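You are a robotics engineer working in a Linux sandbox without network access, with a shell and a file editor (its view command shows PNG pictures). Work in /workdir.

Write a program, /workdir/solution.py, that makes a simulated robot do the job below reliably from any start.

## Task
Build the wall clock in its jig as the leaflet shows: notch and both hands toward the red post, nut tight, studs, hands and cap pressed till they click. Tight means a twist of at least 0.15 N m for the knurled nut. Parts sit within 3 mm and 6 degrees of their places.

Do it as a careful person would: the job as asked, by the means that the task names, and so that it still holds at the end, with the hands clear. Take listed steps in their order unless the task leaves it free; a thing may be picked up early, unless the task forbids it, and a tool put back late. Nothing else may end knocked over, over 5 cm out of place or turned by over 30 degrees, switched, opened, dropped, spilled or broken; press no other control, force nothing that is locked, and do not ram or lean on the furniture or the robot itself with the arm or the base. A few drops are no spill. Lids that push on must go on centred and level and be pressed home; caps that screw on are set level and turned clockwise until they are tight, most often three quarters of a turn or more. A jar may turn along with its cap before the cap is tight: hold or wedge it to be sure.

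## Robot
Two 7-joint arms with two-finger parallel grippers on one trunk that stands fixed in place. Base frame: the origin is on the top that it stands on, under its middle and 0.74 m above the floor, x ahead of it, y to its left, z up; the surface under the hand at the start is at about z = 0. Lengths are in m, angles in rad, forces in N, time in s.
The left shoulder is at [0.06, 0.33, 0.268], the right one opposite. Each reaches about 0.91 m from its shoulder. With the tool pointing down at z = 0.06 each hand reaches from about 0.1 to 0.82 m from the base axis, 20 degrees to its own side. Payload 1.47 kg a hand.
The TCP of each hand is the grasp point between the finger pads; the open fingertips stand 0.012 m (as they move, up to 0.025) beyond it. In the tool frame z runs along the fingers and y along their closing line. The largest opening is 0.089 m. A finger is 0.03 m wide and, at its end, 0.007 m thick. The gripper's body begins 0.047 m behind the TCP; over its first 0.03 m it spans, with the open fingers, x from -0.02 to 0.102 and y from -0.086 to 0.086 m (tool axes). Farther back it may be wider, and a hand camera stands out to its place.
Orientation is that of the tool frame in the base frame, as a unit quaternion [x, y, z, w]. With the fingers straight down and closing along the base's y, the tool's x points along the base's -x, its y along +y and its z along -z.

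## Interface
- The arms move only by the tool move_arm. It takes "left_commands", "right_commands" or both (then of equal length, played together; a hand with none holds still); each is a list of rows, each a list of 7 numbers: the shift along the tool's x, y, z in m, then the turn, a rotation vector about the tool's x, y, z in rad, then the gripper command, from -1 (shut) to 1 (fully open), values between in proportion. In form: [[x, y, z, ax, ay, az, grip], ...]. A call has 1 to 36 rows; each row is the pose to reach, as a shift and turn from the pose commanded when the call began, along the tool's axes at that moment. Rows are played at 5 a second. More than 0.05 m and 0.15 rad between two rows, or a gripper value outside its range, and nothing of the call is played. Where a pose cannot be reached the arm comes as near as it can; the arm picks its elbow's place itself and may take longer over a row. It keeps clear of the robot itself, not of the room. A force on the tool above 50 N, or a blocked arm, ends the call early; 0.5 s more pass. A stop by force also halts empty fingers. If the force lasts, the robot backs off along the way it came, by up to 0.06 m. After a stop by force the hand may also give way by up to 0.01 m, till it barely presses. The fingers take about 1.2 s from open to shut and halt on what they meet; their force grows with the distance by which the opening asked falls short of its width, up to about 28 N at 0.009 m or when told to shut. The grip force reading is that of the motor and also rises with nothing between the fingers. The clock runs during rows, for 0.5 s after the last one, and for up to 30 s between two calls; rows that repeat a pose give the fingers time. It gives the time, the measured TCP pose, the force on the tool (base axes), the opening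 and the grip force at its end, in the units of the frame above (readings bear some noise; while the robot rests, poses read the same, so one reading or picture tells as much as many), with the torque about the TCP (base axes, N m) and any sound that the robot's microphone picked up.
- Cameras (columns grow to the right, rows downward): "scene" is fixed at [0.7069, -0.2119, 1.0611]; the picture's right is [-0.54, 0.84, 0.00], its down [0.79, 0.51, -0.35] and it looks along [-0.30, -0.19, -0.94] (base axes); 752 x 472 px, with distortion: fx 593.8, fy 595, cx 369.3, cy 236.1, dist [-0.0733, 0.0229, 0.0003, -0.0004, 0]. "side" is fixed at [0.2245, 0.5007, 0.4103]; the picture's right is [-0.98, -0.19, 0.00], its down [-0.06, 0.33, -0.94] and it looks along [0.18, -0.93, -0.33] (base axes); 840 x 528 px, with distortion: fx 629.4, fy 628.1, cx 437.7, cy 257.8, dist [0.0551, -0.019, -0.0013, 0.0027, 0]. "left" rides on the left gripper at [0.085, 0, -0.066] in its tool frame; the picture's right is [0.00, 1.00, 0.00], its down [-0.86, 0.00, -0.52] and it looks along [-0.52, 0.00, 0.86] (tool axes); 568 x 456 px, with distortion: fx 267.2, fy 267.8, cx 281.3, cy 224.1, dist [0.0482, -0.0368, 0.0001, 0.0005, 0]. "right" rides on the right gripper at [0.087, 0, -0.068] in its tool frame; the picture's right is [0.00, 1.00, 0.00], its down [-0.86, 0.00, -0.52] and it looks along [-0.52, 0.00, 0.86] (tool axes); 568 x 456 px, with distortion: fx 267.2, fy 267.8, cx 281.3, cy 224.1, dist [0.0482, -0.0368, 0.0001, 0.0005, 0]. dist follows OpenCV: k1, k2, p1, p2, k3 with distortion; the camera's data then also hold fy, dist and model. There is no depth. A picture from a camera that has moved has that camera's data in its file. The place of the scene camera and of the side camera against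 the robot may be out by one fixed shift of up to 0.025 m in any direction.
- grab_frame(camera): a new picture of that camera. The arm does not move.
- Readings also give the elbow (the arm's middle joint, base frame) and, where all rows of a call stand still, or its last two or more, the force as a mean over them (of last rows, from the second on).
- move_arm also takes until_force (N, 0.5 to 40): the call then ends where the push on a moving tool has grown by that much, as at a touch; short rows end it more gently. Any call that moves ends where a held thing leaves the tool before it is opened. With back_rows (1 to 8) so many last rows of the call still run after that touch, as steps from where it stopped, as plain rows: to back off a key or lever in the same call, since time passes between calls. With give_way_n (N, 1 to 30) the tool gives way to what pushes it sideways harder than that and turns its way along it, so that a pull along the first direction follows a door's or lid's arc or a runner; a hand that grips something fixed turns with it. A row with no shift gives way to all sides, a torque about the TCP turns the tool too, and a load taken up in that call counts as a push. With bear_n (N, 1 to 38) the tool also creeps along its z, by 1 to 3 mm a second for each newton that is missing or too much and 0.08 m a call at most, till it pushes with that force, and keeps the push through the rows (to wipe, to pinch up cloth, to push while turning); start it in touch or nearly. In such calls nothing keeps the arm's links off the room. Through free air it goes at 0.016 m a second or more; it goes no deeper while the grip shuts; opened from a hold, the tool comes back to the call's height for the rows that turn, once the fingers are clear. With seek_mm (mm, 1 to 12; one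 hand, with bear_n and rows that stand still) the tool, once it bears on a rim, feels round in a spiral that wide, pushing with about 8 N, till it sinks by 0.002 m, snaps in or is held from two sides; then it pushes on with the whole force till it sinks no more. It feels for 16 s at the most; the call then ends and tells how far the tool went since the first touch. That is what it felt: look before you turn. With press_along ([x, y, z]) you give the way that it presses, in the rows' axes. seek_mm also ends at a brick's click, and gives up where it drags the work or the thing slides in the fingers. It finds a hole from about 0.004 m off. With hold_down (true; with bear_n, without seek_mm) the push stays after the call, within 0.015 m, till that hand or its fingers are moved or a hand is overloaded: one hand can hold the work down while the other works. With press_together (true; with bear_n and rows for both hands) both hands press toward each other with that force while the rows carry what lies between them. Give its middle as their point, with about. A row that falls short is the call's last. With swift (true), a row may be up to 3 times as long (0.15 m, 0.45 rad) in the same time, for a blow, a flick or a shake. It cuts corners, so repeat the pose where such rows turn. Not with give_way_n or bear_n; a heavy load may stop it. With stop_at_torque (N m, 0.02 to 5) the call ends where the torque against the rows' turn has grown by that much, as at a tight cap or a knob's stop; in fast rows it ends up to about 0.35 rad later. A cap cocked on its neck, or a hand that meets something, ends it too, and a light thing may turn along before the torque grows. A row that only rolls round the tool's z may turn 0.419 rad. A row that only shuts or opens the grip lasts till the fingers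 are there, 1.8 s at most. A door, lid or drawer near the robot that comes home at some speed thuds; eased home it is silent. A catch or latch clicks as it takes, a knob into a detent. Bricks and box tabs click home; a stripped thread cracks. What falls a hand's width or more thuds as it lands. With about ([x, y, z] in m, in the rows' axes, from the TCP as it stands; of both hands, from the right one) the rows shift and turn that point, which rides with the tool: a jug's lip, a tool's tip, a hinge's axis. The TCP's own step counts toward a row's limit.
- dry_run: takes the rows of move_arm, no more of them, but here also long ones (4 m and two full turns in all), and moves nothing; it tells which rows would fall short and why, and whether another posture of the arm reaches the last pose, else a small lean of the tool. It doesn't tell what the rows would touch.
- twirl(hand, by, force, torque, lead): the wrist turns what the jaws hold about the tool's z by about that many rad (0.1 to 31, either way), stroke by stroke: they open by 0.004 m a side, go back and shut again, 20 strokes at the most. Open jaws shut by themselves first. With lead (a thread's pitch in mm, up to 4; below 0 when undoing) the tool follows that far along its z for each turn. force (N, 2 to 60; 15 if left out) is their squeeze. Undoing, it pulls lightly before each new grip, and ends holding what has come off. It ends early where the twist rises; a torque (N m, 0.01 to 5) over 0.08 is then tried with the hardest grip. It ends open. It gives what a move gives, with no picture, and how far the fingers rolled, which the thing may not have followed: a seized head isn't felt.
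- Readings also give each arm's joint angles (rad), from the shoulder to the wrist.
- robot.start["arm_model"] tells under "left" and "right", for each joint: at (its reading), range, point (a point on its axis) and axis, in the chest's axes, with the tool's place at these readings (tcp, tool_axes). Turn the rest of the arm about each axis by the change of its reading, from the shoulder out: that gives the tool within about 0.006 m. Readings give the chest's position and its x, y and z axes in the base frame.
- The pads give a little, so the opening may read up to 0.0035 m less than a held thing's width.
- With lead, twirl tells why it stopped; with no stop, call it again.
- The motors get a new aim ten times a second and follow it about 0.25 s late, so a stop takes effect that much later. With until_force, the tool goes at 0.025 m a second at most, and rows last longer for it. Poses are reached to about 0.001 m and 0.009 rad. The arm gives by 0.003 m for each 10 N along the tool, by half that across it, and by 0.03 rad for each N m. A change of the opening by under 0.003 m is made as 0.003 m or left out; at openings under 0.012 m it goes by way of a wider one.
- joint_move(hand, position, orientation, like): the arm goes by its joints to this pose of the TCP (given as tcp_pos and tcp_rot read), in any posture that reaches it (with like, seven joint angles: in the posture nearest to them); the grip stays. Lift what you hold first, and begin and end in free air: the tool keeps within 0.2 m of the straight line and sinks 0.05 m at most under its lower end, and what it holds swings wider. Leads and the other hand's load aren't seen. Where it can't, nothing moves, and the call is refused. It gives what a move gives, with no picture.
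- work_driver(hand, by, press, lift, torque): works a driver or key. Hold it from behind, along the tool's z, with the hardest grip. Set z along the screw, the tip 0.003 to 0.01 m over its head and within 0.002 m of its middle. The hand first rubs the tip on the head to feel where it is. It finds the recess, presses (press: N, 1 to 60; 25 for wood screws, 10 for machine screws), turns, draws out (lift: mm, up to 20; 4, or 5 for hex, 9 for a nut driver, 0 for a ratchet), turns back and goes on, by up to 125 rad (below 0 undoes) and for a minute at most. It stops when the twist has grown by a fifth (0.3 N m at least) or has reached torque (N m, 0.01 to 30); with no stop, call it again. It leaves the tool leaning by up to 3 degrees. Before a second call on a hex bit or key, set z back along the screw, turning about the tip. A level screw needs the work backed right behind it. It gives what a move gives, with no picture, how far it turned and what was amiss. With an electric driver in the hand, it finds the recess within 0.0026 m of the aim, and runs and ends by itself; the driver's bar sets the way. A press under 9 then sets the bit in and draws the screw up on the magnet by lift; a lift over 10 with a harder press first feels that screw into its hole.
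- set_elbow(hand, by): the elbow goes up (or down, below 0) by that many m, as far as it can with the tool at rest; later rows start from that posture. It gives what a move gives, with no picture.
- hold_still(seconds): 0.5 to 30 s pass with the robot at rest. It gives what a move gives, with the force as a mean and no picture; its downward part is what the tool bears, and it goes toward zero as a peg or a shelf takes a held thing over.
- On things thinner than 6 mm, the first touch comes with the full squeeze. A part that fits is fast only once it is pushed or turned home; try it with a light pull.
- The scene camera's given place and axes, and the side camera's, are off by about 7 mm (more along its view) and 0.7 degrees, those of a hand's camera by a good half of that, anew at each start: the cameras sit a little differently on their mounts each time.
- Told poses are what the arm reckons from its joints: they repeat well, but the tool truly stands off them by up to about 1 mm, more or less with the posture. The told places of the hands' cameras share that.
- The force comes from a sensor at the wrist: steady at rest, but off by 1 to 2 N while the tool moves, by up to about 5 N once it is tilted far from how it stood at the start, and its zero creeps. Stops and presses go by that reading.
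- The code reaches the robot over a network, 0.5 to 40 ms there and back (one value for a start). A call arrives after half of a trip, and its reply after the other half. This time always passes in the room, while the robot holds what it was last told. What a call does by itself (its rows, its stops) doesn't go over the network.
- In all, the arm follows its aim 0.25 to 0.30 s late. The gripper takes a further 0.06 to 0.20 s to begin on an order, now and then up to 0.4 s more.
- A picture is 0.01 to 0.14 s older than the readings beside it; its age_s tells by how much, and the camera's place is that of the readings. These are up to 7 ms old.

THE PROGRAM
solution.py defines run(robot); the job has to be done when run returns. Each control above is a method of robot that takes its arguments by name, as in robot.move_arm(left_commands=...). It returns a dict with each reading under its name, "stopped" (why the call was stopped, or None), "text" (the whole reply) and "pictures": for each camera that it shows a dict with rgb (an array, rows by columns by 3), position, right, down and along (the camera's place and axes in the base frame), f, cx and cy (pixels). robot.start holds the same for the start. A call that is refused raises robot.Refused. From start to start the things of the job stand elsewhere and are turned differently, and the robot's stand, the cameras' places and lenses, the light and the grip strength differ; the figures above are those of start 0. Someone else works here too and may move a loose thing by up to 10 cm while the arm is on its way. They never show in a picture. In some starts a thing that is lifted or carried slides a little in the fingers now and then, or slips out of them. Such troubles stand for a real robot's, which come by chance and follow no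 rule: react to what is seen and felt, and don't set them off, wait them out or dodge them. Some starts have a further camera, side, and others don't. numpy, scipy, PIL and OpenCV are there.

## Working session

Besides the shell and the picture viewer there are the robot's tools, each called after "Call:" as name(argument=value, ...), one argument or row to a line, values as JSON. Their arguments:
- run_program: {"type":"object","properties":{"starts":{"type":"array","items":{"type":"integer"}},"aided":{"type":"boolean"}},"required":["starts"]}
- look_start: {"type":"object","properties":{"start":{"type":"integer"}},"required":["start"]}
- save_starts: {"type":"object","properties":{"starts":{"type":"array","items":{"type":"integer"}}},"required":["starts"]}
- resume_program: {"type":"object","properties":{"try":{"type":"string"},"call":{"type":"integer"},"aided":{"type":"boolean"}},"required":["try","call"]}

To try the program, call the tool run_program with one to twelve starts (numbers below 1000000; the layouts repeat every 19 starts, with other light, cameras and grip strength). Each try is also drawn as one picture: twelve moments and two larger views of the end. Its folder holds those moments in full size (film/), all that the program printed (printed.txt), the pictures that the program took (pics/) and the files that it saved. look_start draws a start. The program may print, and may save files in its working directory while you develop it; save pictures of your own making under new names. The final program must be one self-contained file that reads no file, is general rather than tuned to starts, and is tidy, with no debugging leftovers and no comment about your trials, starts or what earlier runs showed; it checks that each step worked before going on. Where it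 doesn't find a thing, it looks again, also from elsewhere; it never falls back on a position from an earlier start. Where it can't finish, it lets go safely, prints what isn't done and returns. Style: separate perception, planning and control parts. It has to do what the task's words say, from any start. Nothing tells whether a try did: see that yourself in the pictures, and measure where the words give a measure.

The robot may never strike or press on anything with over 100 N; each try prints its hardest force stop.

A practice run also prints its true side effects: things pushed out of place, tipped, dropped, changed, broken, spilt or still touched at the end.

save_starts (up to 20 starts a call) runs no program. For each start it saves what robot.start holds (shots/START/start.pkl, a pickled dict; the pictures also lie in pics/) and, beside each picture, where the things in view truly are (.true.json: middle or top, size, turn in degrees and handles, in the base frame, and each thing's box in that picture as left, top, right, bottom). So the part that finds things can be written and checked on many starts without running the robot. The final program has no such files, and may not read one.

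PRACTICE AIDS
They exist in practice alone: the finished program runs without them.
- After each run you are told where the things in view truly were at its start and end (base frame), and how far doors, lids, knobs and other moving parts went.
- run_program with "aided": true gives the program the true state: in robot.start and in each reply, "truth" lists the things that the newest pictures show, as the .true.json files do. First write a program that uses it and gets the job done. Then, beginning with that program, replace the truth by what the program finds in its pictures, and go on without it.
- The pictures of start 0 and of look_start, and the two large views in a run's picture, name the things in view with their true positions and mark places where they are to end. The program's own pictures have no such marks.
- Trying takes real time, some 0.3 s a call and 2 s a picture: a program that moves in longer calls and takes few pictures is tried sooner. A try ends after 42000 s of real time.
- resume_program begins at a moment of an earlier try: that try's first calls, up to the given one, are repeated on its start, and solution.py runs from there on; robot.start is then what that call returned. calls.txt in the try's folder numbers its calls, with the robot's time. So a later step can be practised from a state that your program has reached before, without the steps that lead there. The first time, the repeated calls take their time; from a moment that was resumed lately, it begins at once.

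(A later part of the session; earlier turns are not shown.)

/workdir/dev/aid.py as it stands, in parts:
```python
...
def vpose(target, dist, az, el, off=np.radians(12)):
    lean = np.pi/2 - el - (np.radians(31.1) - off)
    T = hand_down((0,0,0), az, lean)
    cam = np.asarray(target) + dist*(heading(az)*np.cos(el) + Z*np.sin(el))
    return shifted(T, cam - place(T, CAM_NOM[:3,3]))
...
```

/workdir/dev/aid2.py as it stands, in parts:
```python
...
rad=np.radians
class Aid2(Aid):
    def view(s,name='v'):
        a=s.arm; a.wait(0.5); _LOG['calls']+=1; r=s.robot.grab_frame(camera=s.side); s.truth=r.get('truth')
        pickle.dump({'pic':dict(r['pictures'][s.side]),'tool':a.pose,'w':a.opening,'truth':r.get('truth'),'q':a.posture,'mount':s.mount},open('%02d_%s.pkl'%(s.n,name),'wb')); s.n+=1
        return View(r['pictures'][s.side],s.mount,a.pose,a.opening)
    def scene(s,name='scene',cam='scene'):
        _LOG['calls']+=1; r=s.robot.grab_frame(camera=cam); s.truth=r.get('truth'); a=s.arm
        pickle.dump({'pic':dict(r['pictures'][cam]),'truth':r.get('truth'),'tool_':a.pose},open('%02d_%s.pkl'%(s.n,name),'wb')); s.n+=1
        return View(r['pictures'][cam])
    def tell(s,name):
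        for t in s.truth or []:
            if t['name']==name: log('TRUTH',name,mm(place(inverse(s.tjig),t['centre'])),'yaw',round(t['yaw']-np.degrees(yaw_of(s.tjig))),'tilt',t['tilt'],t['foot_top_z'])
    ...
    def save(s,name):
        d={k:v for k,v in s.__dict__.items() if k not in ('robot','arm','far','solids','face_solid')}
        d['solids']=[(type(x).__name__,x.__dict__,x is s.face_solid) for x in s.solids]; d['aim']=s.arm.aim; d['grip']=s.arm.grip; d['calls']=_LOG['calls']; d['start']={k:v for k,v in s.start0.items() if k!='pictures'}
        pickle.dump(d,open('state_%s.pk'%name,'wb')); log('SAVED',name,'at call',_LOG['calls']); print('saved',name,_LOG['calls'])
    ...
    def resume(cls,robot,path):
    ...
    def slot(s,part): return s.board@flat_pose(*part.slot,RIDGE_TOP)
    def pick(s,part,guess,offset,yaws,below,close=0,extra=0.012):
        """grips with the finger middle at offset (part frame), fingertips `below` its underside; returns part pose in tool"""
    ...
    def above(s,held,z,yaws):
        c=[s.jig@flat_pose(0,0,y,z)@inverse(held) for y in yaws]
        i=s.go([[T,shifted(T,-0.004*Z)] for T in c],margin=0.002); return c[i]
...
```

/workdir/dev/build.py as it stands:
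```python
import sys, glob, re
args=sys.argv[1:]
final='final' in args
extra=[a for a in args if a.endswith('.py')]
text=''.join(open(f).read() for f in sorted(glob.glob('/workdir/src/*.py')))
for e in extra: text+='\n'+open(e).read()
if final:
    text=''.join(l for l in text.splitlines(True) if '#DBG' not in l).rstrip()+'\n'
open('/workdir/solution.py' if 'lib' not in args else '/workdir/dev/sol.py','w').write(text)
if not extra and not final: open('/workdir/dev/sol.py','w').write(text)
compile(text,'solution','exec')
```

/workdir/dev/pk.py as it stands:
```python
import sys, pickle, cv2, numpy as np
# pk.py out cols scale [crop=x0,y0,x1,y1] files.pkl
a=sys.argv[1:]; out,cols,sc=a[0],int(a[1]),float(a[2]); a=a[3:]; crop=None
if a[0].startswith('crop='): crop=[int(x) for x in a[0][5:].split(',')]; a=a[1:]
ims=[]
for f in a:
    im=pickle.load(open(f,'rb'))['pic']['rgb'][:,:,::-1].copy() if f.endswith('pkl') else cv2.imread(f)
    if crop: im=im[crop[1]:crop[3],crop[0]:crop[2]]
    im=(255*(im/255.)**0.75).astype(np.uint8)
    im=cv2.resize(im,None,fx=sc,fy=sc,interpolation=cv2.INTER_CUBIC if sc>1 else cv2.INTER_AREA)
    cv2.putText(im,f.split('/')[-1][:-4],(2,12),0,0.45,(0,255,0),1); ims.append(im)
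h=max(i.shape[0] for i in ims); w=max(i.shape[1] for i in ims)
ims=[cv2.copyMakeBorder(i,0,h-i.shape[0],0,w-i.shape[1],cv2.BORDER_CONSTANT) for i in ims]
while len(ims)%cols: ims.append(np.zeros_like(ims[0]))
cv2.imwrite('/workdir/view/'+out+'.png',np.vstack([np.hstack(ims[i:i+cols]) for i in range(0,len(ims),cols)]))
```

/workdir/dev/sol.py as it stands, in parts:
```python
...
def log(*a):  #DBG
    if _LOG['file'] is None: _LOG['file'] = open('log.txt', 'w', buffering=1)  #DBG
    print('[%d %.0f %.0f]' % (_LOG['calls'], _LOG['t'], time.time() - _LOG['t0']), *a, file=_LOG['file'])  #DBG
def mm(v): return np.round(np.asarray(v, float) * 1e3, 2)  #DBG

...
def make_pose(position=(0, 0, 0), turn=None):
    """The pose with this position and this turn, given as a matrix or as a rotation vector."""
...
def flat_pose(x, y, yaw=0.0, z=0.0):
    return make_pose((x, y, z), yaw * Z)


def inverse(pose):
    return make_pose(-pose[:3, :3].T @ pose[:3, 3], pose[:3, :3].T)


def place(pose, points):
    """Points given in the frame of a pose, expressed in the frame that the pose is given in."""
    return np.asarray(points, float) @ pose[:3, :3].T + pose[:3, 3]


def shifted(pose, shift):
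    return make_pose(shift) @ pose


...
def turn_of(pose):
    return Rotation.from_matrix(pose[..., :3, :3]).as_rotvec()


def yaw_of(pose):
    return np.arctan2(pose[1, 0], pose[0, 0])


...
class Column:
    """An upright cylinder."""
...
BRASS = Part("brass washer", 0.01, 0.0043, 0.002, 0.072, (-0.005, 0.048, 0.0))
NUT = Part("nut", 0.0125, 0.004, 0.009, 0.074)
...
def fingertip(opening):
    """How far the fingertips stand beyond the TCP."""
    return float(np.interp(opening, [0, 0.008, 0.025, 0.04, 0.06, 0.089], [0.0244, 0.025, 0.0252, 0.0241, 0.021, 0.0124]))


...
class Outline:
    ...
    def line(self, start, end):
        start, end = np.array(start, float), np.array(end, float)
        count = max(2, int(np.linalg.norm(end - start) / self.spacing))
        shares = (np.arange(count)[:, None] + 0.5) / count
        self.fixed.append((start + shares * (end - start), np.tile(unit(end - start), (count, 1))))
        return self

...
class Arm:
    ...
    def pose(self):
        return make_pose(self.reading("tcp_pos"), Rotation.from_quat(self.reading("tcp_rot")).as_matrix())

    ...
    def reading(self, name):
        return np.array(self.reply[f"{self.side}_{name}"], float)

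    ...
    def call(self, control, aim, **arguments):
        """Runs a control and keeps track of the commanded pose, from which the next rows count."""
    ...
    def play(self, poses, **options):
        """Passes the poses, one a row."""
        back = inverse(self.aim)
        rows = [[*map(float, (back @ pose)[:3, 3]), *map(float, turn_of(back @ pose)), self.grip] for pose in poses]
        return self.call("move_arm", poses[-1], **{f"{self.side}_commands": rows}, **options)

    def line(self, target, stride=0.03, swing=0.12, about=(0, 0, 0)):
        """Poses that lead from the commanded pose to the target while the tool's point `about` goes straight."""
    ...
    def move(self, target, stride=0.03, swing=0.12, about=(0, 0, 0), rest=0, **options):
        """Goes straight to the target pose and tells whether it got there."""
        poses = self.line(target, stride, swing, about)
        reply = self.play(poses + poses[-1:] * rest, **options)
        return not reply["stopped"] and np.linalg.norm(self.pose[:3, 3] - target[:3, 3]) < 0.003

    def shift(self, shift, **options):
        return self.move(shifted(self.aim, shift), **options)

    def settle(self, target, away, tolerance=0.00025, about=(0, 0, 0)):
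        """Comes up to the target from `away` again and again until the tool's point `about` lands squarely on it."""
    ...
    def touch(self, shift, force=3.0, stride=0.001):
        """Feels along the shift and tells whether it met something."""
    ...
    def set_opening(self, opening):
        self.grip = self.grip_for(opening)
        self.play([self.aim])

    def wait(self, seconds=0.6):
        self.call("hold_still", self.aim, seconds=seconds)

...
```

View /workdir/view/a.png

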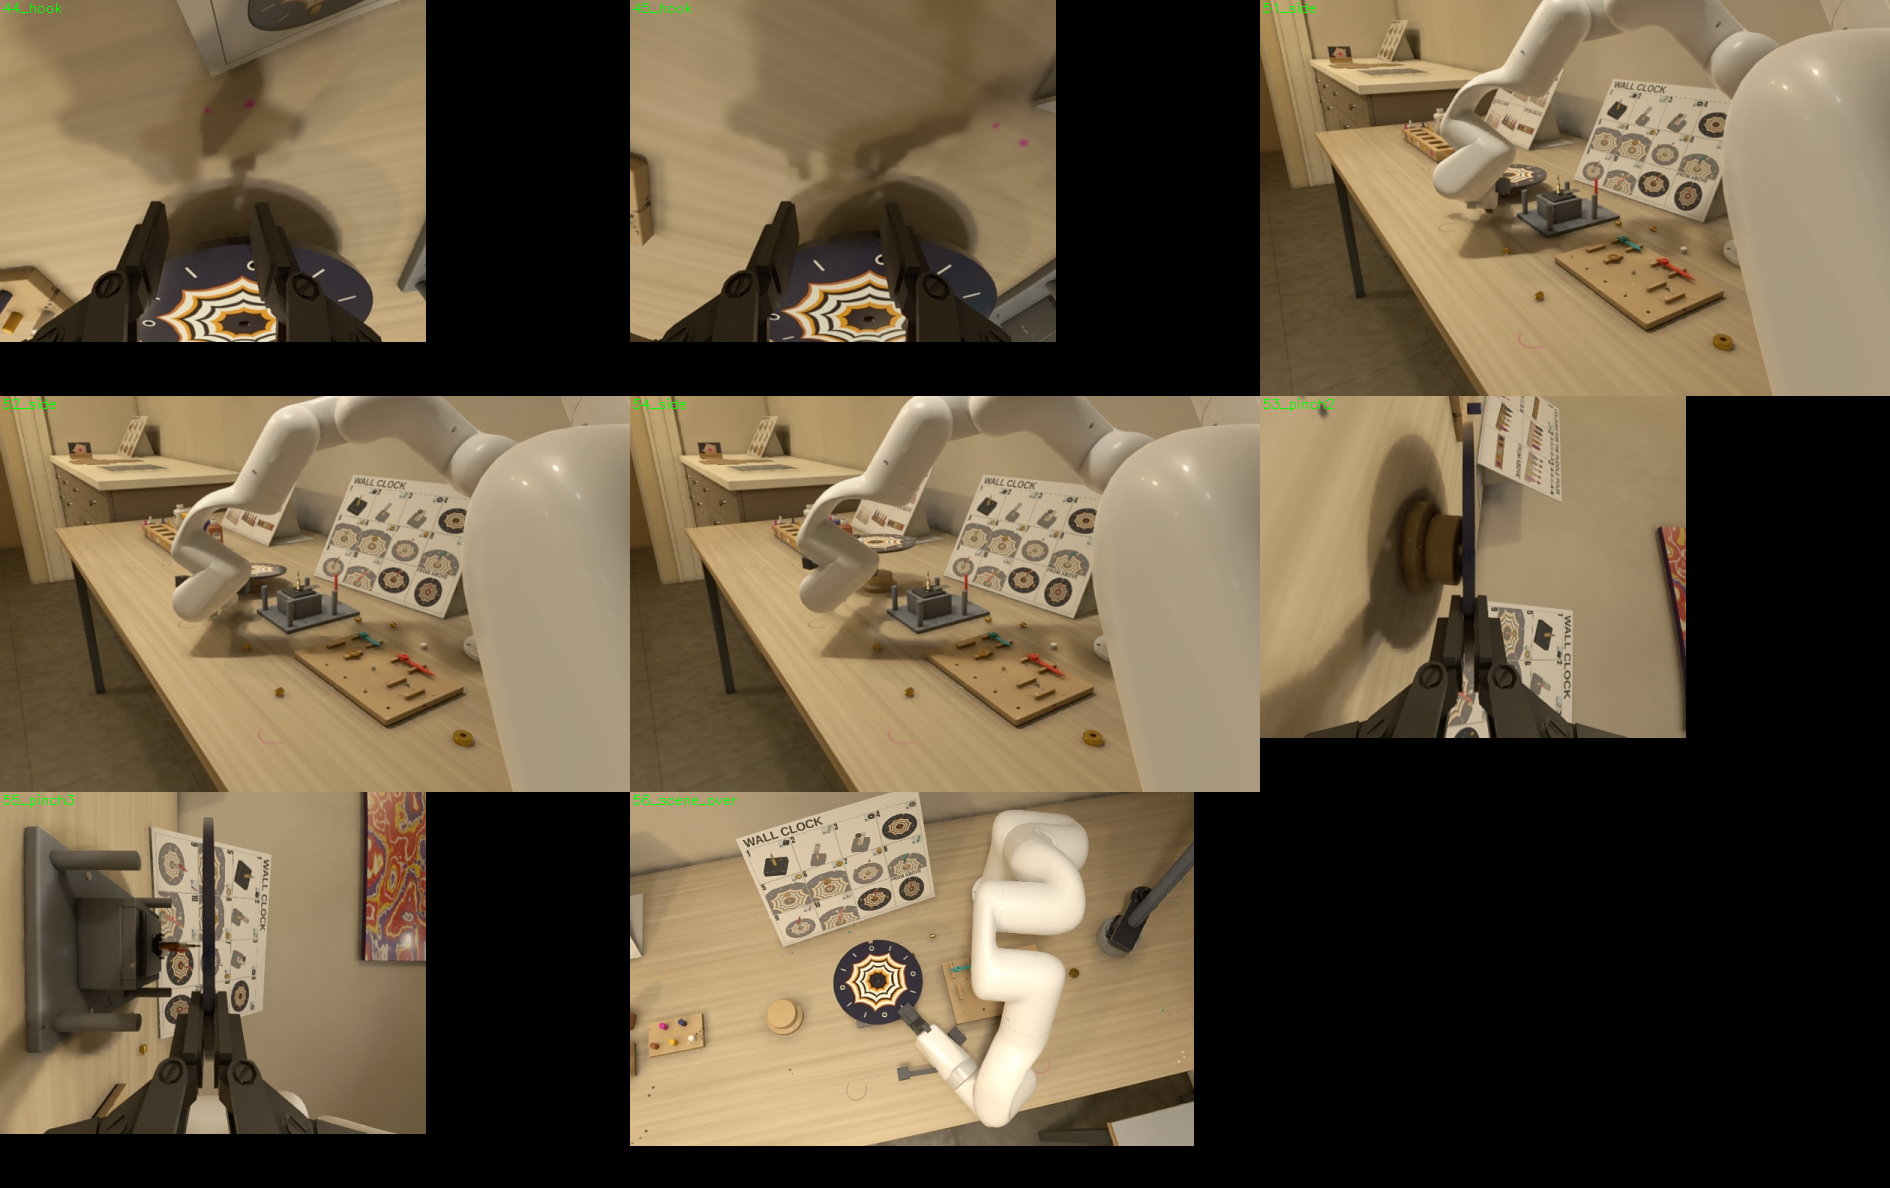

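```bash
cd /workdir
cat > dev/e9.py <<'EOF'
def go(robot):
    s=Aid2.resume(robot,'/workdir/runs/012_start0/state_face_over.pk'); a=s.arm; s.n=60; held=s.held
    F=lambda:inverse(s.jig)@a.pose@held
    where=lambda:(mm(F()[:3,3]-0.006*Z),np.round(np.degrees(turn_of(F())),1),'w',mm(a.opening),'F',a.force,a.reading('wrist_torque'))
    down=[0,-s.sd,0]
    for dx,dy,dyaw,seek in ((0,0,0,0),(0,.0015,0,1),(-.001,0,0,1),(0,0,rad(2),0),(0,0,0,0)):
        T=s.jig@flat_pose(dx,dy,dyaw,0.096)@inverse(held); a.move(shifted(T,.005*Z),stride=0.005); miss=a.settle(T,0.004*Z,about=held[:3,3]); log('OFFSET',dx,dy,dyaw,mm(miss))
        a.touch(-0.027*Z,1.5,0.001); log('   -->',*where()); s.scene(); s.tell('poured clock face')
        if seek and F()[2,3]>0.08:
            a.play([a.aim]*3,bear_n=3,seek_mm=3,press_along=down); log(a.reply['text'].split('\n')[-1][:300],*where()); s.scene(); s.tell('poured clock face')
        if s.n<66 or dyaw or dx or dy: a.shift((0.096-F()[2,3])*Z,stride=0.003)
        if dyaw: s.n=70
    a.set_opening(0.016); s.scene(); s.tell('poured clock face'); a.shift(-0.035*a.aim[:3,2],stride=0.005); a.shift(0.08*Z); s.scene(); s.tell('poured clock face'); a.wait(.5); s.save('face_done')
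EOF
python3 dev/build.py dev/aid.py dev/aid2.py dev/e9.py
```

```text
(no output)
```

Call:
resume_program(
  try="012_start0",
  call=185,
  aided=true,
)

```text
start 0: the program ran to its end; ended at 284 s after 43 calls; force stops 0; side effects: none; picture: runs/013_start0/film.png
truly, at the start (base frame, m): steel hanger middle [0.224, -0.141, 0.023], turned 45.0 degrees; rubber washer middle [0.354, -0.269, 0.024], turned 135.0 degrees; poured clock face middle [0.636, -0.592, 0.043], turned 104.0 degrees; brass washer middle [0.317, -0.233, 0.023], turned 135.0 degrees; knurled nut middle [0.146, -0.052, 0.005], turned 89.0 degrees; hour stud middle [0.417, -0.111, 0.006], turned -117.0 degrees; hour stud middle [0.334, -0.421, 0.006], turned 151.0 degrees; hour stud middle [0.52, -0.254, 0.006], turned 13.0 degrees; hour stud middle [0.257, -0.405, 0.006], turned -51.0 degrees; short hour hand middle [0.295, -0.291, 0.026], turned 45.0 degrees; long minute hand middle [0.21, -0.207, 0.026], turned 45.0 degrees; white cap middle [0.196, -0.318, 0.006], turned 131.0 degrees; leaflet middle [0.268, -0.665, 0.133], turned 144.0 degrees; clock movement middle [0.463, -0.428, 0.075], turned 135.0 degrees; parts board middle [0.279, -0.202, 0.011], turned 135.0 degrees
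truly, at the end (base frame, m): steel hanger middle [0.45, -0.442, 0.062], turned 135.0 degrees; rubber washer middle [0.464, -0.428, 0.064], turned 137.0 degrees; poured clock face middle [0.463, -0.427, 0.074], turned 136.0 degrees; brass washer middle [0.317, -0.233, 0.023], turned 135.0 degrees; knurled nut middle [0.146, -0.052, 0.005], turned 89.0 degrees; hour stud middle [0.417, -0.111, 0.006], turned -117.0 degrees; hour stud middle [0.334, -0.421, 0.006], turned 151.0 degrees; hour stud middle [0.52, -0.254, 0.006], turned -62.0 degrees; hour stud middle [0.257, -0.405, 0.006], turned -51.0 degrees; short hour hand middle [0.295, -0.291, 0.026], turned 45.0 degrees; long minute hand middle [0.21, -0.207, 0.026], turned 45.0 degrees; white cap middle [0.196, -0.318, 0.006], turned 131.0 degrees; clock movement middle [0.464, -0.428, 0.075], turned 135.0 degrees; parts board middle [0.279, -0.202, 0.011], turned 135.0 degrees; drying stand middle [0.636, -0.592, 0.02], turned 104.0 degrees; leaflet middle [0.268, -0.665, 0.133], turned 144.0 degrees
saved face_done 228
```

```bash
cd /workdir && grep -v '\]     ' runs/013_start0/log.txt | cut -c1-260 | tail -32; grep '\]     ' runs/013_start0/log.txt | tail -9 | cut -c1-200
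```

```text
[189 216 36] OFFSET 0 0 0 [-0.07 -0.19  0.04]
[190 222 42]    --> [-0.32  0.14 65.51] [ 0.1 -0.1 -0.2] w 6.1 F [-1.1 -0.3  1.4] [ 0.16 -0.04  0.14]
[191 222 43] TRUTH poured clock face [-0.71  0.71 68.  ] yaw 270 tilt 0 [0.065, 0.071]
[198 231 51] OFFSET 0 0.0015 0 [-0.23 -0.23  0.24]
[199 233 54]    --> [ 0.19  1.15 81.32] [-0.1 -0.  -0.3] w 6.1 F [-1.7  0.1 -0.4] [ 0.3  -0.08  0.1 ]
[200 233 54] TRUTH poured clock face [-0.    1.41 84.  ] yaw 270 tilt 0 [0.08, 0.088]
[201 254 91] chest axes: [[1.0, 0.0, 0.0], [0.0, 1.0, 0.0], [0.0, 0.0, 1.0]] [-0.18 -2.18 66.29] [ 0.3 -0.5 -1.8] w 6.1 F [ 0.7 -1.7  1.8] [0.18 0.03 0.63]
[202 254 92] TRUTH poured clock face [-1.41  0.   69.  ] yaw 270 tilt 1 [0.065, 0.074]
[208 262 104] OFFSET -0.001 0 0 [-0.06  0.21 -0.32]
[209 263 108]    --> [-0.74 -0.48 85.45] [-0.3 -0.  -0.1] w 6.1 F [-2.1 -0.1 -0.6] [ 0.19 -0.06  0.07]
[210 263 109] TRUTH poured clock face [-2.83  2.83 88.  ] yaw 272 tilt 0 [0.085, 0.092]
[211 269 119] stopped in row 3 (right hand): it sank and bears again, or is held from two sides; the commanded pose is now the measured one [ 0.24 -2.09 72.84] [ 1.2 -3.9 -0.6] w 6.1 F [-1.2  0.   1.8] [ 0.21 -0.02  0.1 ]
[212 269 120] TRUTH poured clock face [-1.41  1.41 76.  ] yaw 272 tilt 4 [0.064, 0.088]
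[215 273 125] OFFSET 0 0 0.03490658503988659 [0.11 0.04 1.42]
[216 274 126]    --> [-0.34 -0.11 90.95] [ 0.2 -0.8  2.1] w 6.1 F [-1.   0.   1.5] [ 0.05 -0.01  0.17]
[217 274 127] TRUTH poured clock face [-2.12  3.54 96.  ] yaw 274 tilt 2 [0.089, 0.103]
[220 277 132] OFFSET 0 0 0 [-0.01  0.05  1.99]
[221 279 134]    --> [-0.13  0.24 90.97] [ 0.4 -1.   0.1] w 6.1 F [-1.  -0.4  1.6] [0.03 0.   0.15]
[222 279 135] TRUTH poured clock face [-2.12  3.54 96.  ] yaw 272 tilt 2 [0.088, 0.104]
[224 280 137] TRUTH poured clock face [-0.71  0.71 81.  ] yaw 271 tilt 12 [0.058, 0.105]
[227 283 140] TRUTH poured clock face [-0.71 -0.71 74.  ] yaw 271 tilt 5 [0.062, 0.086]
[228 284 141] SAVED face_done at call 228
[216 274 126]     move_arm {'until_force': 1.5} p [ 488.9 -320.9   92.5] OFF [-0.03 26.5  -0.29] 0.014 F [-1.   0.   1.5] w 6.1 stopped in row 3 (right hand): the force on the tool changed by as much 
[218 275 128]     move_arm  p [ 488.9 -321.    92.5]  F [-1.   0.4  3.3] w 6.1 
[219 276 130]     move_arm  p [ 492.5 -322.4   97.6]  F [-1.5  0.2 -0.5] w 6.1 
[220 277 132]     move_arm  p [ 492.5 -322.1   93.4]  F [-1.2  0.   2.3] w 6.1 
[221 279 134]     move_arm {'until_force': 1.5} p [ 492.6 -322.2   91.9] OFF [ 0.07 25.9   0.08] 0.019 F [-1.  -0.4  1.6] w 6.1 stopped in row 5 (right hand): the force on the tool changed by as much 
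[223 280 136]     move_arm  p [ 492.4 -321.9   91.1]  F [-1.  -0.2  0.6] w 16.0 
[225 282 139]     move_arm  p [ 501.5 -288.1   91.9]  F [-0.9 -0.3  0.7] w 16.0 
[226 283 140]     move_arm  p [ 501.7 -288.9  171.7]  F [-1.  -0.3  0.9] w 16.0 
[228 284 141]     hold_still {'seconds': 0.5} p [ 501.8 -288.9  171.3]  F [-1.1 -0.2  0.7] w 16.0 
```

```bash
cd /workdir
cat > dev/e10.py <<'EOF'
def last(a): return ' | '.join(l for l in a.reply['text'].split('\n') if not l.startswith(('t:', 'left_', 'right_', 'chest')))[:330]
def go(robot):
    s=Aid2.resume(robot,'/workdir/runs/012_start0/state_face_over.pk'); a=s.arm; s.n=60; held=s.held
    T=s.jig@flat_pose(0,0,0,0.096)@inverse(held); a.move(shifted(T,.005*Z),stride=0.005); a.settle(T,0.004*Z,about=held[:3,3]); a.touch(-0.027*Z,1.5,0.001)
    a.set_opening(0.014); a.shift(-0.035*a.aim[:3,2],stride=0.005); a.shift(0.08*Z); s.scene(); s.tell('poured clock face')
    s.solids=[x for x in s.solids if x is not s.face_solid]+[Column(s.face[:3,3],.045,0,.04),Column(s.jig[:3,3],.1,.066,.072)]
    held=s.pick(BRASS,s.slot(BRASS),0,[0,np.pi],0.001)
    T=s.above(held,0.115,rad([0,90,180,270])); s.view('over'); where=lambda:mm(place(inverse(s.jig),place(a.pose,held[:3,3])))
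    a.settle(shifted(T,-0.026*Z),0.005*Z); a.touch(-0.02*Z,3,0.002); log('   --> z',where())
    if where()[2]>80: a.play([a.aim]*3,bear_n=5,seek_mm=2); log(last(a),where())
    a.set_opening(0.026); a.shift(0.06*Z); s.view('after'); s.tell('brass washer'); a.wait(.5); s.save('brass_done')
    p=np.array(s.T['knurled nut'][0]['centre'])
    for k in range(2):
        s.go([vpose(p,0.16,z,rad(70)) for z in rad(np.arange(0,360,30))],margin=0.008); s.view('nut'); s.scene(); p=np.array([t for t in s.truth if t['name']=='knurled nut'][0]['centre']); log(p)
    held=s.pick(NUT,flat_pose(*p[:2],0,0.0),0,rad(np.arange(0,360,30)),-0.002)
    T=s.above(held,0.115,rad(np.arange(0,360,30))); s.view('over'); a.settle(shifted(T,-0.026*Z),0.005*Z); a.touch(-0.02*Z,3,0.001); log('   --> z',where()); s.view('nut_on'); s.tell('knurled nut'); a.wait(.5); s.held=held; s.save('nut_on')
    for k in range(3):
        a.call('twirl',None,hand=s.side,by=6.28,lead=1.0,torque=0.2); log(last(a),where()); s.view('twirl'); s.tell('knurled nut')
EOF
python3 dev/build.py dev/aid.py dev/aid2.py dev/e10.py
```

```text
(no output)
```

Call:
resume_program(
  try="012_start0",
  call=185,
  aided=true,
)

```text
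start 0: the program ran to its end; ended at 396 s after 91 calls; force stops 6, the hardest at 62 N; side effects: none; picture: runs/014_start0/film.png
truly, at the start (base frame, m): steel hanger middle [0.224, -0.141, 0.023], turned 45.0 degrees; rubber washer middle [0.354, -0.269, 0.024], turned 135.0 degrees; poured clock face middle [0.636, -0.592, 0.043], turned 104.0 degrees; brass washer middle [0.317, -0.233, 0.023], turned 135.0 degrees; knurled nut middle [0.146, -0.052, 0.005], turned 89.0 degrees; hour stud middle [0.417, -0.111, 0.006], turned -117.0 degrees; hour stud middle [0.334, -0.421, 0.006], turned 151.0 degrees; hour stud middle [0.52, -0.254, 0.006], turned 13.0 degrees; hour stud middle [0.257, -0.405, 0.006], turned -51.0 degrees; short hour hand middle [0.295, -0.291, 0.026], turned 45.0 degrees; long minute hand middle [0.21, -0.207, 0.026], turned 45.0 degrees; white cap middle [0.196, -0.318, 0.006], turned 131.0 degrees; leaflet middle [0.268, -0.665, 0.133], turned 144.0 degrees; clock movement middle [0.463, -0.428, 0.075], turned 135.0 degrees; parts board middle [0.279, -0.202, 0.011], turned 135.0 degrees
truly, at the end (base frame, m): steel hanger middle [0.449, -0.443, 0.062], turned 135.0 degrees; rubber washer middle [0.464, -0.428, 0.064], turned 158.0 degrees; poured clock face middle [0.464, -0.428, 0.068], turned 134.0 degrees; brass washer middle [0.316, -0.232, 0.023], turned 136.0 degrees; knurled nut middle [0.463, -0.428, 0.08], turned 18.0 degrees; hour stud middle [0.417, -0.111, 0.006], turned -117.0 degrees; hour stud middle [0.334, -0.421, 0.006], turned 151.0 degrees; hour stud middle [0.522, -0.252, 0.006], turned 82.0 degrees; hour stud middle [0.257, -0.405, 0.006], turned -51.0 degrees; short hour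 hand middle [0.295, -0.291, 0.026], turned 45.0 degrees; long minute hand middle [0.21, -0.207, 0.026], turned 45.0 degrees; white cap middle [0.196, -0.318, 0.006], turned 131.0 degrees; clock movement middle [0.463, -0.428, 0.075], turned 134.0 degrees; drying stand middle [0.636, -0.592, 0.02], turned 104.0 degrees; leaflet middle [0.268, -0.665, 0.133], turned 144.0 degrees; parts board middle [0.28, -0.202, 0.011], turned 135.0 degrees
saved brass_done 229
saved nut_on 267
```

```bash
cd /workdir && sed -n '14,200p' runs/014_start0/log.txt | grep -v 'hold_still\|joint_move' | cut -c1-330 | sed 's/the commanded pose now lies.*//' | tail -62; python3 dev/pk.py a 5 1.6 crop=190,200,380,400 $(ls runs/014_start0/*_{pre,held,over,nut_on,twirl}.pkl | head -15)
```

```text
[201 235 22]     move_arm  p [ 318.3 -231.3   66.8]  F [-0.5  0.1  0. ] w 31.9 
[203 236 23] fit brass washer [-0.2   0.39  0.27] 0.8716216216216216
[204 236 23]     move_arm  p [ 318.7 -231.4   51.8]  F [-0.2  0.2  0. ] w 31.9 
[205 238 24]     move_arm {'until_force': 4} p [ 318.6 -231.5   46.9]  F [-0.5  0.  -0.2] w 31.9 
[206 239 26]     move_arm  p [ 318.8 -231.4   48.6] OFF [ 0.57 -0.11 -1.6 ] 0.002 F [0.2 0.2 0.9] w 0.0 stops so far: 1, the hardest at 50 N | stopped in row 1 (right hand): the force on the tool passed its limit at 50 N (the readings are from after the stop); the commanded pose is now the measured one
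[207 240 27] held [-0.61  0.15 25.74]
[208 241 28]     move_arm  p [ 319.2 -231.    77.3]  F [-0.6 -0.2  0. ] w 0.0 stops so far: 1, the hardest at 50 N | stopped in row 2 (right hand): the held thing left the tool; the commanded pose is now the measured one
[210 242 29] inhand [-1.82  1.9  25.57] [0.0095 0.0076 0.    ] 0.4
[215 248 34]     move_arm  p [ 465.3 -427.1  130. ] OFF [  0.23   0.21 -15.26] 0.005 F [-0.6 -0.1  1.9] w 0.0 stops so far: 2, the hardest at 50 N | stopped in row 3 (right hand): the force on the tool passed its limit at 50 N (the readings are from after the stop); the commanded pose is now the measured one
[216 249 36]     move_arm  p [ 465.8 -427.   129.5] OFF [  0.72   0.58 -14.76] 0.005 F [-14.9   2.2  31.2] w 0.0 stops so far: 2, the hardest at 50 N
[217 250 38]     move_arm  p [ 466.1 -427.1  130. ] OFF [  1.37   1.28 -15.26] 0.006 F [-2.1  0.7  5.4] w 0.0 stops so far: 3, the hardest at 61 N | stopped in row 3 (right hand): the force on the tool passed its limit at 61 N (the readings are from after the stop); the commanded pose is now the measured one
[218 251 40]     move_arm  p [ 466.  -427.1  129.5] OFF [  1.91   1.86 -14.76] 0.004 F [-13.3   4.6  32.8] w 0.0 stops so far: 3, the hardest at 61 N
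[219 252 42]     move_arm  p [ 465.7 -427.   130. ] OFF [  2.33   2.16 -15.26] 0.015 F [-3.6  0.9  6.1] w 0.0 stops so far: 4, the hardest at 62 N | stopped in row 3 (right hand): the force on the tool passed its limit at 62 N (the readings are from after the stop); the commanded pose is now the measured one
[220 253 44]     move_arm  p [ 465.8 -427.   129.5] OFF [  2.85   2.6  -14.76] 0.012 F [-11.    3.8  32.1] w 0.0 stops so far: 4, the hardest at 62 N
[221 254 46]     move_arm  p [ 465.6 -427.1  129.9] OFF [  3.14   2.95 -15.16] 0.011 F [-4.   0.5  6.6] w 0.0 stops so far: 5, the hardest at 62 N | stopped in row 3 (right hand): the force on the tool passed its limit at 60 N (the readings are from after the stop); the commanded pose is now the measured one
[222 255 48]     move_arm  p [ 465.5 -426.9  129.4] OFF [  3.54   3.1  -14.66] 0.013 F [-8.8  4.6 31.9] w 0.0 stops so far: 5, the hardest at 62 N
[223 256 50]     move_arm {'until_force': 3} p [ 465.1 -426.8  129.9] OFF [  0.05  -0.24 -20.5 ] 0.003 F [-3.3  0.6  5.3] w 0.0 stops so far: 5, the hardest at 62 N | stopped in row 2 (right hand): the force on the tool changed by as much as was asked; 
[223 256 50]    --> z [ -0.54   0.   104.15]
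[224 272 79]     move_arm {'bear_n': 5, 'seek_mm': 2} p [ 464.2 -427.6  130.2]  F [-0.2 -0.1 -0.3] w 0.0 the right tool went since the first touch: [-0.0009, -0.0009, 0.0004] | stops so far: 6, the hardest at 62 N | stopped in row 3 (right hand): the force on the tool passed its limit at 50 N (the readings are from after the sto
[224 272 79] right joints allow a turn about the tool's z of: [4.014, -1.92] | the right tool went since the first touch: [-0.0009, -0.0009, 0.0004] | stops so far: 6, the hardest at 62 N | stopped in row 3 (right hand): the force on the tool passed its limit at 50 N (the readings are from after the stop); the commanded pose is 
[225 273 80]     move_arm  p [ 465.2 -427.7  130.4]  F [-0.2  0.1  0. ] w 25.8 stops so far: 6, the hardest at 62 N
[226 274 81]     move_arm  p [ 464.3 -427.3  190.7]  F [-0.1  0.2  0.1] w 25.8 stops so far: 6, the hardest at 62 N
[228 275 82] TRUTH brass washer [ -34.65 -242.54   23.  ] yaw 271 tilt 0 [0.022, 0.024]
[229 276 82] SAVED brass_done at call 229
[234 281 87] [ 0.146 -0.052  0.005]
[238 284 89] [ 0.146 -0.052  0.005]
[239 285 90]     move_arm  p [173.8 -36.   89.5]  F [-0.2  0.1  0. ] w 36.9 stops so far: 6, the hardest at 62 N
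[241 287 91]     move_arm  p [189.6 -26.7  76.9]  F [-0.3  0.  -0.2] w 36.9 stops so far: 6, the hardest at 62 N
[244 288 93]     move_arm  p [145.8 -52.4  47.7]  F [-0.2  0.   0.1] w 36.9 stops so far: 6, the hardest at 62 N
[246 290 94] fit nut [-0.58  1.2   0.9 ] 0.7176470588235294
[247 290 95]     move_arm  p [145.7 -50.4  33.5]  F [-0.2 -0.1  0. ] w 36.9 stops so far: 6, the hardest at 62 N
[248 292 96]     move_arm {'until_force': 4} p [145.2 -51.   28.4]  F [ 0.  -0.1  0.4] w 36.9 stops so far: 6, the hardest at 62 N
[249 293 97]     move_arm  p [145.2 -51.   28.4]  F [-0.2  0.   0.1] w 24.7 stops so far: 6, the hardest at 62 N
[250 294 98] held [-0.29  0.07 27.5 ]
[251 295 98]     move_arm  p [145.3 -51.   58.5]  F [-0.1  0.  -0.2] w 24.7 stops so far: 6, the hardest at 62 N
[253 296 100] inhand [-1.77 -0.38 28.92] [-0.0189  0.8789  0.    ] 0.6901408450704225
[259 304 108]     move_arm  p [ 463.7 -427.5  116.7]  F [-0.3  0.1 -0.5] w 24.7 stops so far: 6, the hardest at 62 N
[260 305 109]     move_arm  p [ 465.  -426.6  116.8]  F [-0.3  0.1 -0.2] w 24.7 stops so far: 6, the hardest at 62 N
[261 306 110]     move_arm  p [ 464.1 -427.7  116.2]  F [-0.4  0.1 -0.1] w 24.7 stops so far: 6, the hardest at 62 N
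[262 307 111]     move_arm  p [ 464.3 -427.7  116.5]  F [-0.5 -0.1 -0.4] w 24.7 stops so far: 6, the hardest at 62 N
[263 308 112]     move_arm  p [ 464.3 -427.4  117.1]  F [-0.1 -0.3 -0.4] w 24.7 stops so far: 6, the hardest at 62 N
[264 311 116]     move_arm {'until_force': 3} p [ 464.4 -426.8  106.2] OFF [ 0.34  0.27 -9.7 ] 0.004 F [-0.2 -0.1 -0.1] w 24.7 stops so far: 6, the hardest at 62 N | stopped in row 13 (right hand): the force on the tool changed by as much as was asked; 
[264 311 116]    --> z [-0.3  -0.25 78.7 ]
[266 312 118] TRUTH knurled nut [-0.71  0.71 82.  ] yaw 149 tilt 0 [0.078, 0.087]
[267 313 120] SAVED nut_on at call 267
[268 333 148]     twirl {'by': 6.28, 'lead': 1.0, 'torque': 0.2} p [ 463.6 -427.   105.4]  F [-0.3  0.2 -0.2] w 38.0 stops so far: 6, the hardest at 62 N | fingers rolled: 6.283 | strokes: 3
[268 333 148] stops so far: 6, the hardest at 62 N | fingers rolled: 6.283 | strokes: 3 [ 0.23 -1.39 77.9 ]
[270 334 149] TRUTH knurled nut [ 0.  0. 81.] yaw 149 tilt 0 [0.077, 0.086]
[271 364 189]     twirl {'by': 6.28, 'lead': 1.0, 'torque': 0.2} p [ 463.9 -427.   105.1]  F [-0.2  0.1  0.2] w 38.0 stops so far: 6, the hardest at 62 N | fingers rolled: 6.283 | strokes: 4
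[271 364 189] stops so far: 6, the hardest at 62 N | fingers rolled: 6.283 | strokes: 4 [-0.23 -1.17 77.6 ]
[273 365 191] TRUTH knurled nut [ 0.  0. 81.] yaw 151 tilt 0 [0.076, 0.085]
[274 394 232]     twirl {'by': 6.28, 'lead': 1.0, 'torque': 0.2} p [ 463.8 -427.9  104.5]  F [-0.1  0.2  0.1] w 38.0 stops so far: 6, the hardest at 62 N | fingers rolled: 6.283 | strokes: 4
[274 394 232] stops so far: 6, the hardest at 62 N | fingers rolled: 6.283 | strokes: 4 [ 0.41 -0.57 77.  ]
[276 396 233] TRUTH knurled nut [ 0.  0. 80.] yaw 153 tilt 0 [0.075, 0.084]
```

View /workdir/view/a.png

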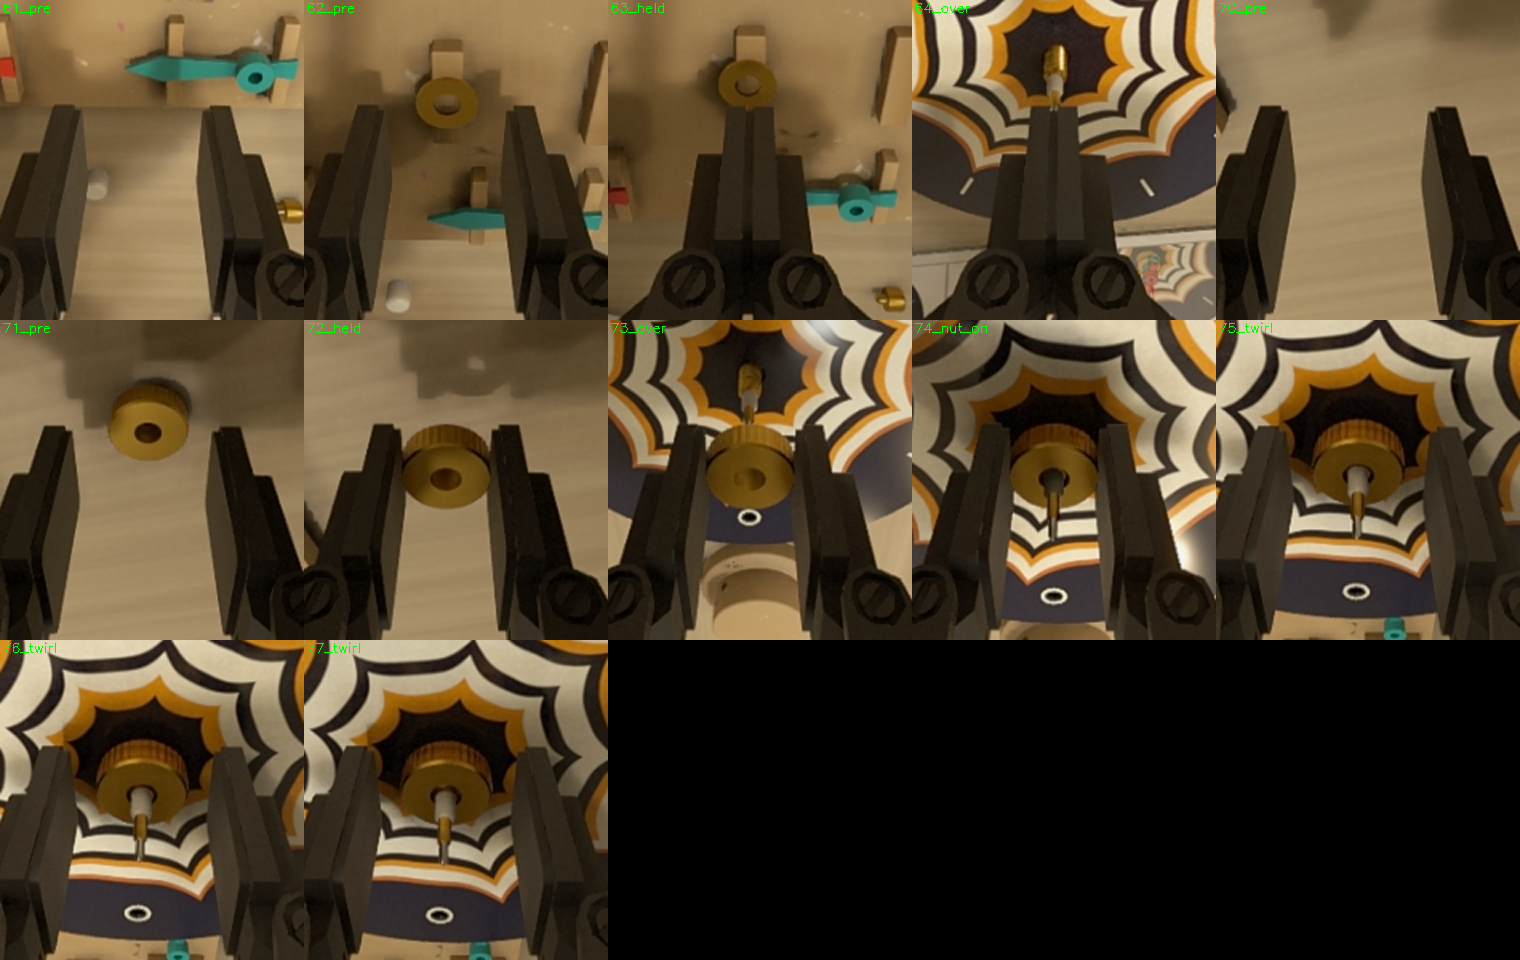

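```bash
cd /workdir
python3 - <<'EOF'
t=open('dev/e10.py').read()
t=t.replace("[0,np.pi],0.001)","[0,np.pi],0.003); assert a.opening>0.015")
t=t.replace("""    for k in range(3):
        a.call('twirl',None,hand=s.side,by=6.28,lead=1.0,torque=0.2); log(last(a),where()); s.view('twirl'); s.tell('knurled nut')
""","""    for k in range(3):
        a.call('twirl',None,hand=s.side,by=31,lead=1.0,torque=0.2); log(last(a),where(),{k:v for k,v in a.reply.items() if not k.startswith(('left','right','chest')) and k not in ('text','pictures','truth')}); s.view('twirl'); s.tell('knurled nut')
        if a.reply['stopped']: break
    a.wait(.5); s.save('nut_tight'); a.set_opening(0); a.wait(.5); log(a.reading('wrist_torque'),a.reading('grip_force'))
    for k in range(3):
        y0=yaw_of(a.pose); a.play(a.line(a.aim@make_pose(turn=0.3*Z),swing=0.015),stop_at_torque=0.2 if k==0 else 0.05); log(np.degrees(yaw_of(a.pose)-y0),a.reading('wrist_torque'),last(a)); a.wait(.5); log(a.reading('wrist_torque')); s.view('twirl'); s.tell('knurled nut'); s.tell('clock movement'); s.tell('poured clock face')
    a.set_opening(0.035); a.shift(0.07*Z); a.wait(.5); s.save('nut_done')
""")
open('dev/e10.py','w').write(t)
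EOF
python3 dev/build.py dev/aid.py dev/aid2.py dev/e10.py
```

```text
(no output)
```

Call:
resume_program(
  try="012_start0",
  call=185,
  aided=true,
)

```text
start 0: the program ran to its end; ended at 461 s after 101 calls; force stops 0; side effects: none; picture: runs/015_start0/film.png
truly, at the start (base frame, m): steel hanger middle [0.224, -0.141, 0.023], turned 45.0 degrees; rubber washer middle [0.354, -0.269, 0.024], turned 135.0 degrees; poured clock face middle [0.636, -0.592, 0.043], turned 104.0 degrees; brass washer middle [0.317, -0.233, 0.023], turned 135.0 degrees; knurled nut middle [0.146, -0.052, 0.005], turned 89.0 degrees; hour stud middle [0.417, -0.111, 0.006], turned -117.0 degrees; hour stud middle [0.334, -0.421, 0.006], turned 151.0 degrees; hour stud middle [0.52, -0.254, 0.006], turned 13.0 degrees; hour stud middle [0.257, -0.405, 0.006], turned -51.0 degrees; short hour hand middle [0.295, -0.291, 0.026], turned 45.0 degrees; long minute hand middle [0.21, -0.207, 0.026], turned 45.0 degrees; white cap middle [0.196, -0.318, 0.006], turned 131.0 degrees; leaflet middle [0.268, -0.665, 0.133], turned 144.0 degrees; clock movement middle [0.463, -0.428, 0.075], turned 135.0 degrees; parts board middle [0.279, -0.202, 0.011], turned 135.0 degrees
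truly, at the end (base frame, m): steel hanger middle [0.449, -0.443, 0.062], turned 135.0 degrees; rubber washer middle [0.463, -0.428, 0.064], turned 135.0 degrees; poured clock face middle [0.464, -0.428, 0.068], turned 135.0 degrees; brass washer middle [0.463, -0.429, 0.072], turned 134.0 degrees; knurled nut middle [0.463, -0.428, 0.078], turned -12.0 degrees; hour stud middle [0.417, -0.111, 0.006], turned -117.0 degrees; hour stud middle [0.334, -0.421, 0.006], turned 151.0 degrees; hour stud middle [0.522, -0.252, 0.006], turned 82.0 degrees; hour stud middle [0.257, -0.405, 0.006], turned -51.0 degrees; short hour hand middle [0.295, -0.291, 0.026], turned 45.0 degrees; long minute hand middle [0.21, -0.207, 0.026], turned 45.0 degrees; white cap middle [0.196, -0.318, 0.006], turned 131.0 degrees; clock movement middle [0.463, -0.428, 0.075], turned 135.0 degrees; drying stand middle [0.636, -0.592, 0.02], turned 104.0 degrees; leaflet middle [0.268, -0.665, 0.133], turned 144.0 degrees; parts board middle [0.279, -0.202, 0.011], turned 135.0 degrees
saved brass_done 222
saved nut_on 259
saved nut_tight 269
saved nut_done 286
```

```bash
cd /workdir && grep -v '\]     ' runs/015_start0/log.txt | cut -c1-420 | tail -36
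```

```text
[210 242 28] inhand [-1.37  0.41 22.86] [0.0575 0.1822 0.    ] 0.8636363636363636
[217 252 43]    --> z [-0.23  0.31 75.41]
[221 255 49] TRUTH brass washer [-0.    1.41 72.  ] yaw 270 tilt 0 [0.071, 0.073]
[222 256 49] SAVED brass_done at call 222
[227 260 53] [ 0.146 -0.052  0.005]
[231 262 55] [ 0.146 -0.052  0.005]
[239 268 59] fit nut [-0.38  1.36  0.59] 0.7058823529411765
[243 273 62] held [ 0.12  0.24 27.31]
[246 274 64] inhand [-2.53  0.04 29.16] [-0.4041  0.6996  0.    ] 0.7857142857142857
[256 289 78]    --> z [ 0.06 -0.21 78.29]
[258 290 80] TRUTH knurled nut [-0.71  0.71 82.  ] yaw 149 tilt 0 [0.078, 0.087]
[259 291 82] SAVED nut_on at call 259
[260 357 172] fingers rolled: 20.944 | strokes: 7 [-0.09 -0.09 74.59] {'stopped': None, 't': 356.6, 'fingers rolled': 20.944, 'strokes': 7}
[262 358 173] TRUTH knurled nut [ 0.  0. 80.] yaw 29 tilt 0 [0.075, 0.084]
[263 419 276] fingers rolled: 15.708 | strokes: 6 [ 0.79 -0.36 74.69] {'stopped': None, 't': 419.4, 'fingers rolled': 15.708, 'strokes': 6}
[265 420 277] TRUTH knurled nut [ 0.  0. 78.] yaw 210 tilt 0 [0.073, 0.082]
[266 444 312] fingers rolled: 1.484 | strokes: 3 | stopped: the twist at the wrist rose to the torque asked for [ 0.4  -0.37 74.39] {'stopped': 'the twist at the wrist rose to the torque asked for', 't': 444.1, 'fingers rolled': 1.484, 'strokes': 3}
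[268 445 313] TRUTH knurled nut [ 0.  0. 78.] yaw 123 tilt 0 [0.073, 0.082]
[269 446 314] SAVED nut_tight at call 269
[271 448 318] [-0.01 -0.04  0.03] 27.7
[272 450 320] -1.134010836289638 [-0.02 -0.08  0.03] right joints allow a turn about the tool's z of: [1.571, -4.363] | stopped in row 3 (right hand): the torque grew by the amount asked; the commanded pose is now the measured one
[273 451 322] [-0.01 -0.05  0.03]
[275 452 324] TRUTH knurled nut [ 0.  0. 78.] yaw 123 tilt 0 [0.073, 0.082]
[275 452 324] TRUTH clock movement [ 0.  0. 75.] yaw 270 tilt 0 [0.045, 0.105]
[275 452 324] TRUTH poured clock face [-0.71  0.71 68.  ] yaw 270 tilt 0 [0.065, 0.072]
[276 453 326] -0.6482342204745487 [-0.03 -0.06  0.04] right joints allow a turn about the tool's z of: [1.571, -4.363] | stopped in row 3 (right hand): the torque grew by the amount asked; the commanded pose is now the measured one
[277 454 328] [ 0.01 -0.07  0.03]
[279 455 331] TRUTH knurled nut [ 0.  0. 78.] yaw 122 tilt 0 [0.073, 0.082]
[279 455 331] TRUTH clock movement [ 0.  0. 75.] yaw 269 tilt 0 [0.045, 0.105]
[279 455 331] TRUTH poured clock face [-0.71  0.71 68.  ] yaw 269 tilt 0 [0.065, 0.072]
[280 456 332] -0.16202368383069324 [-0.06 -0.03  0.03] right joints allow a turn about the tool's z of: [1.571, -4.363] | stopped in row 2 (right hand): the torque grew by the amount asked; the commanded pose is now the measured one
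[281 457 334] [ 0.   -0.09  0.03]
[283 458 337] TRUTH knurled nut [ 0.  0. 78.] yaw 123 tilt 0 [0.073, 0.082]
[283 458 337] TRUTH clock movement [ 0.  0. 75.] yaw 270 tilt 0 [0.045, 0.105]
[283 458 337] TRUTH poured clock face [-0.71  0.71 68.  ] yaw 270 tilt 0 [0.065, 0.072]
[286 461 340] SAVED nut_done at call 286
```

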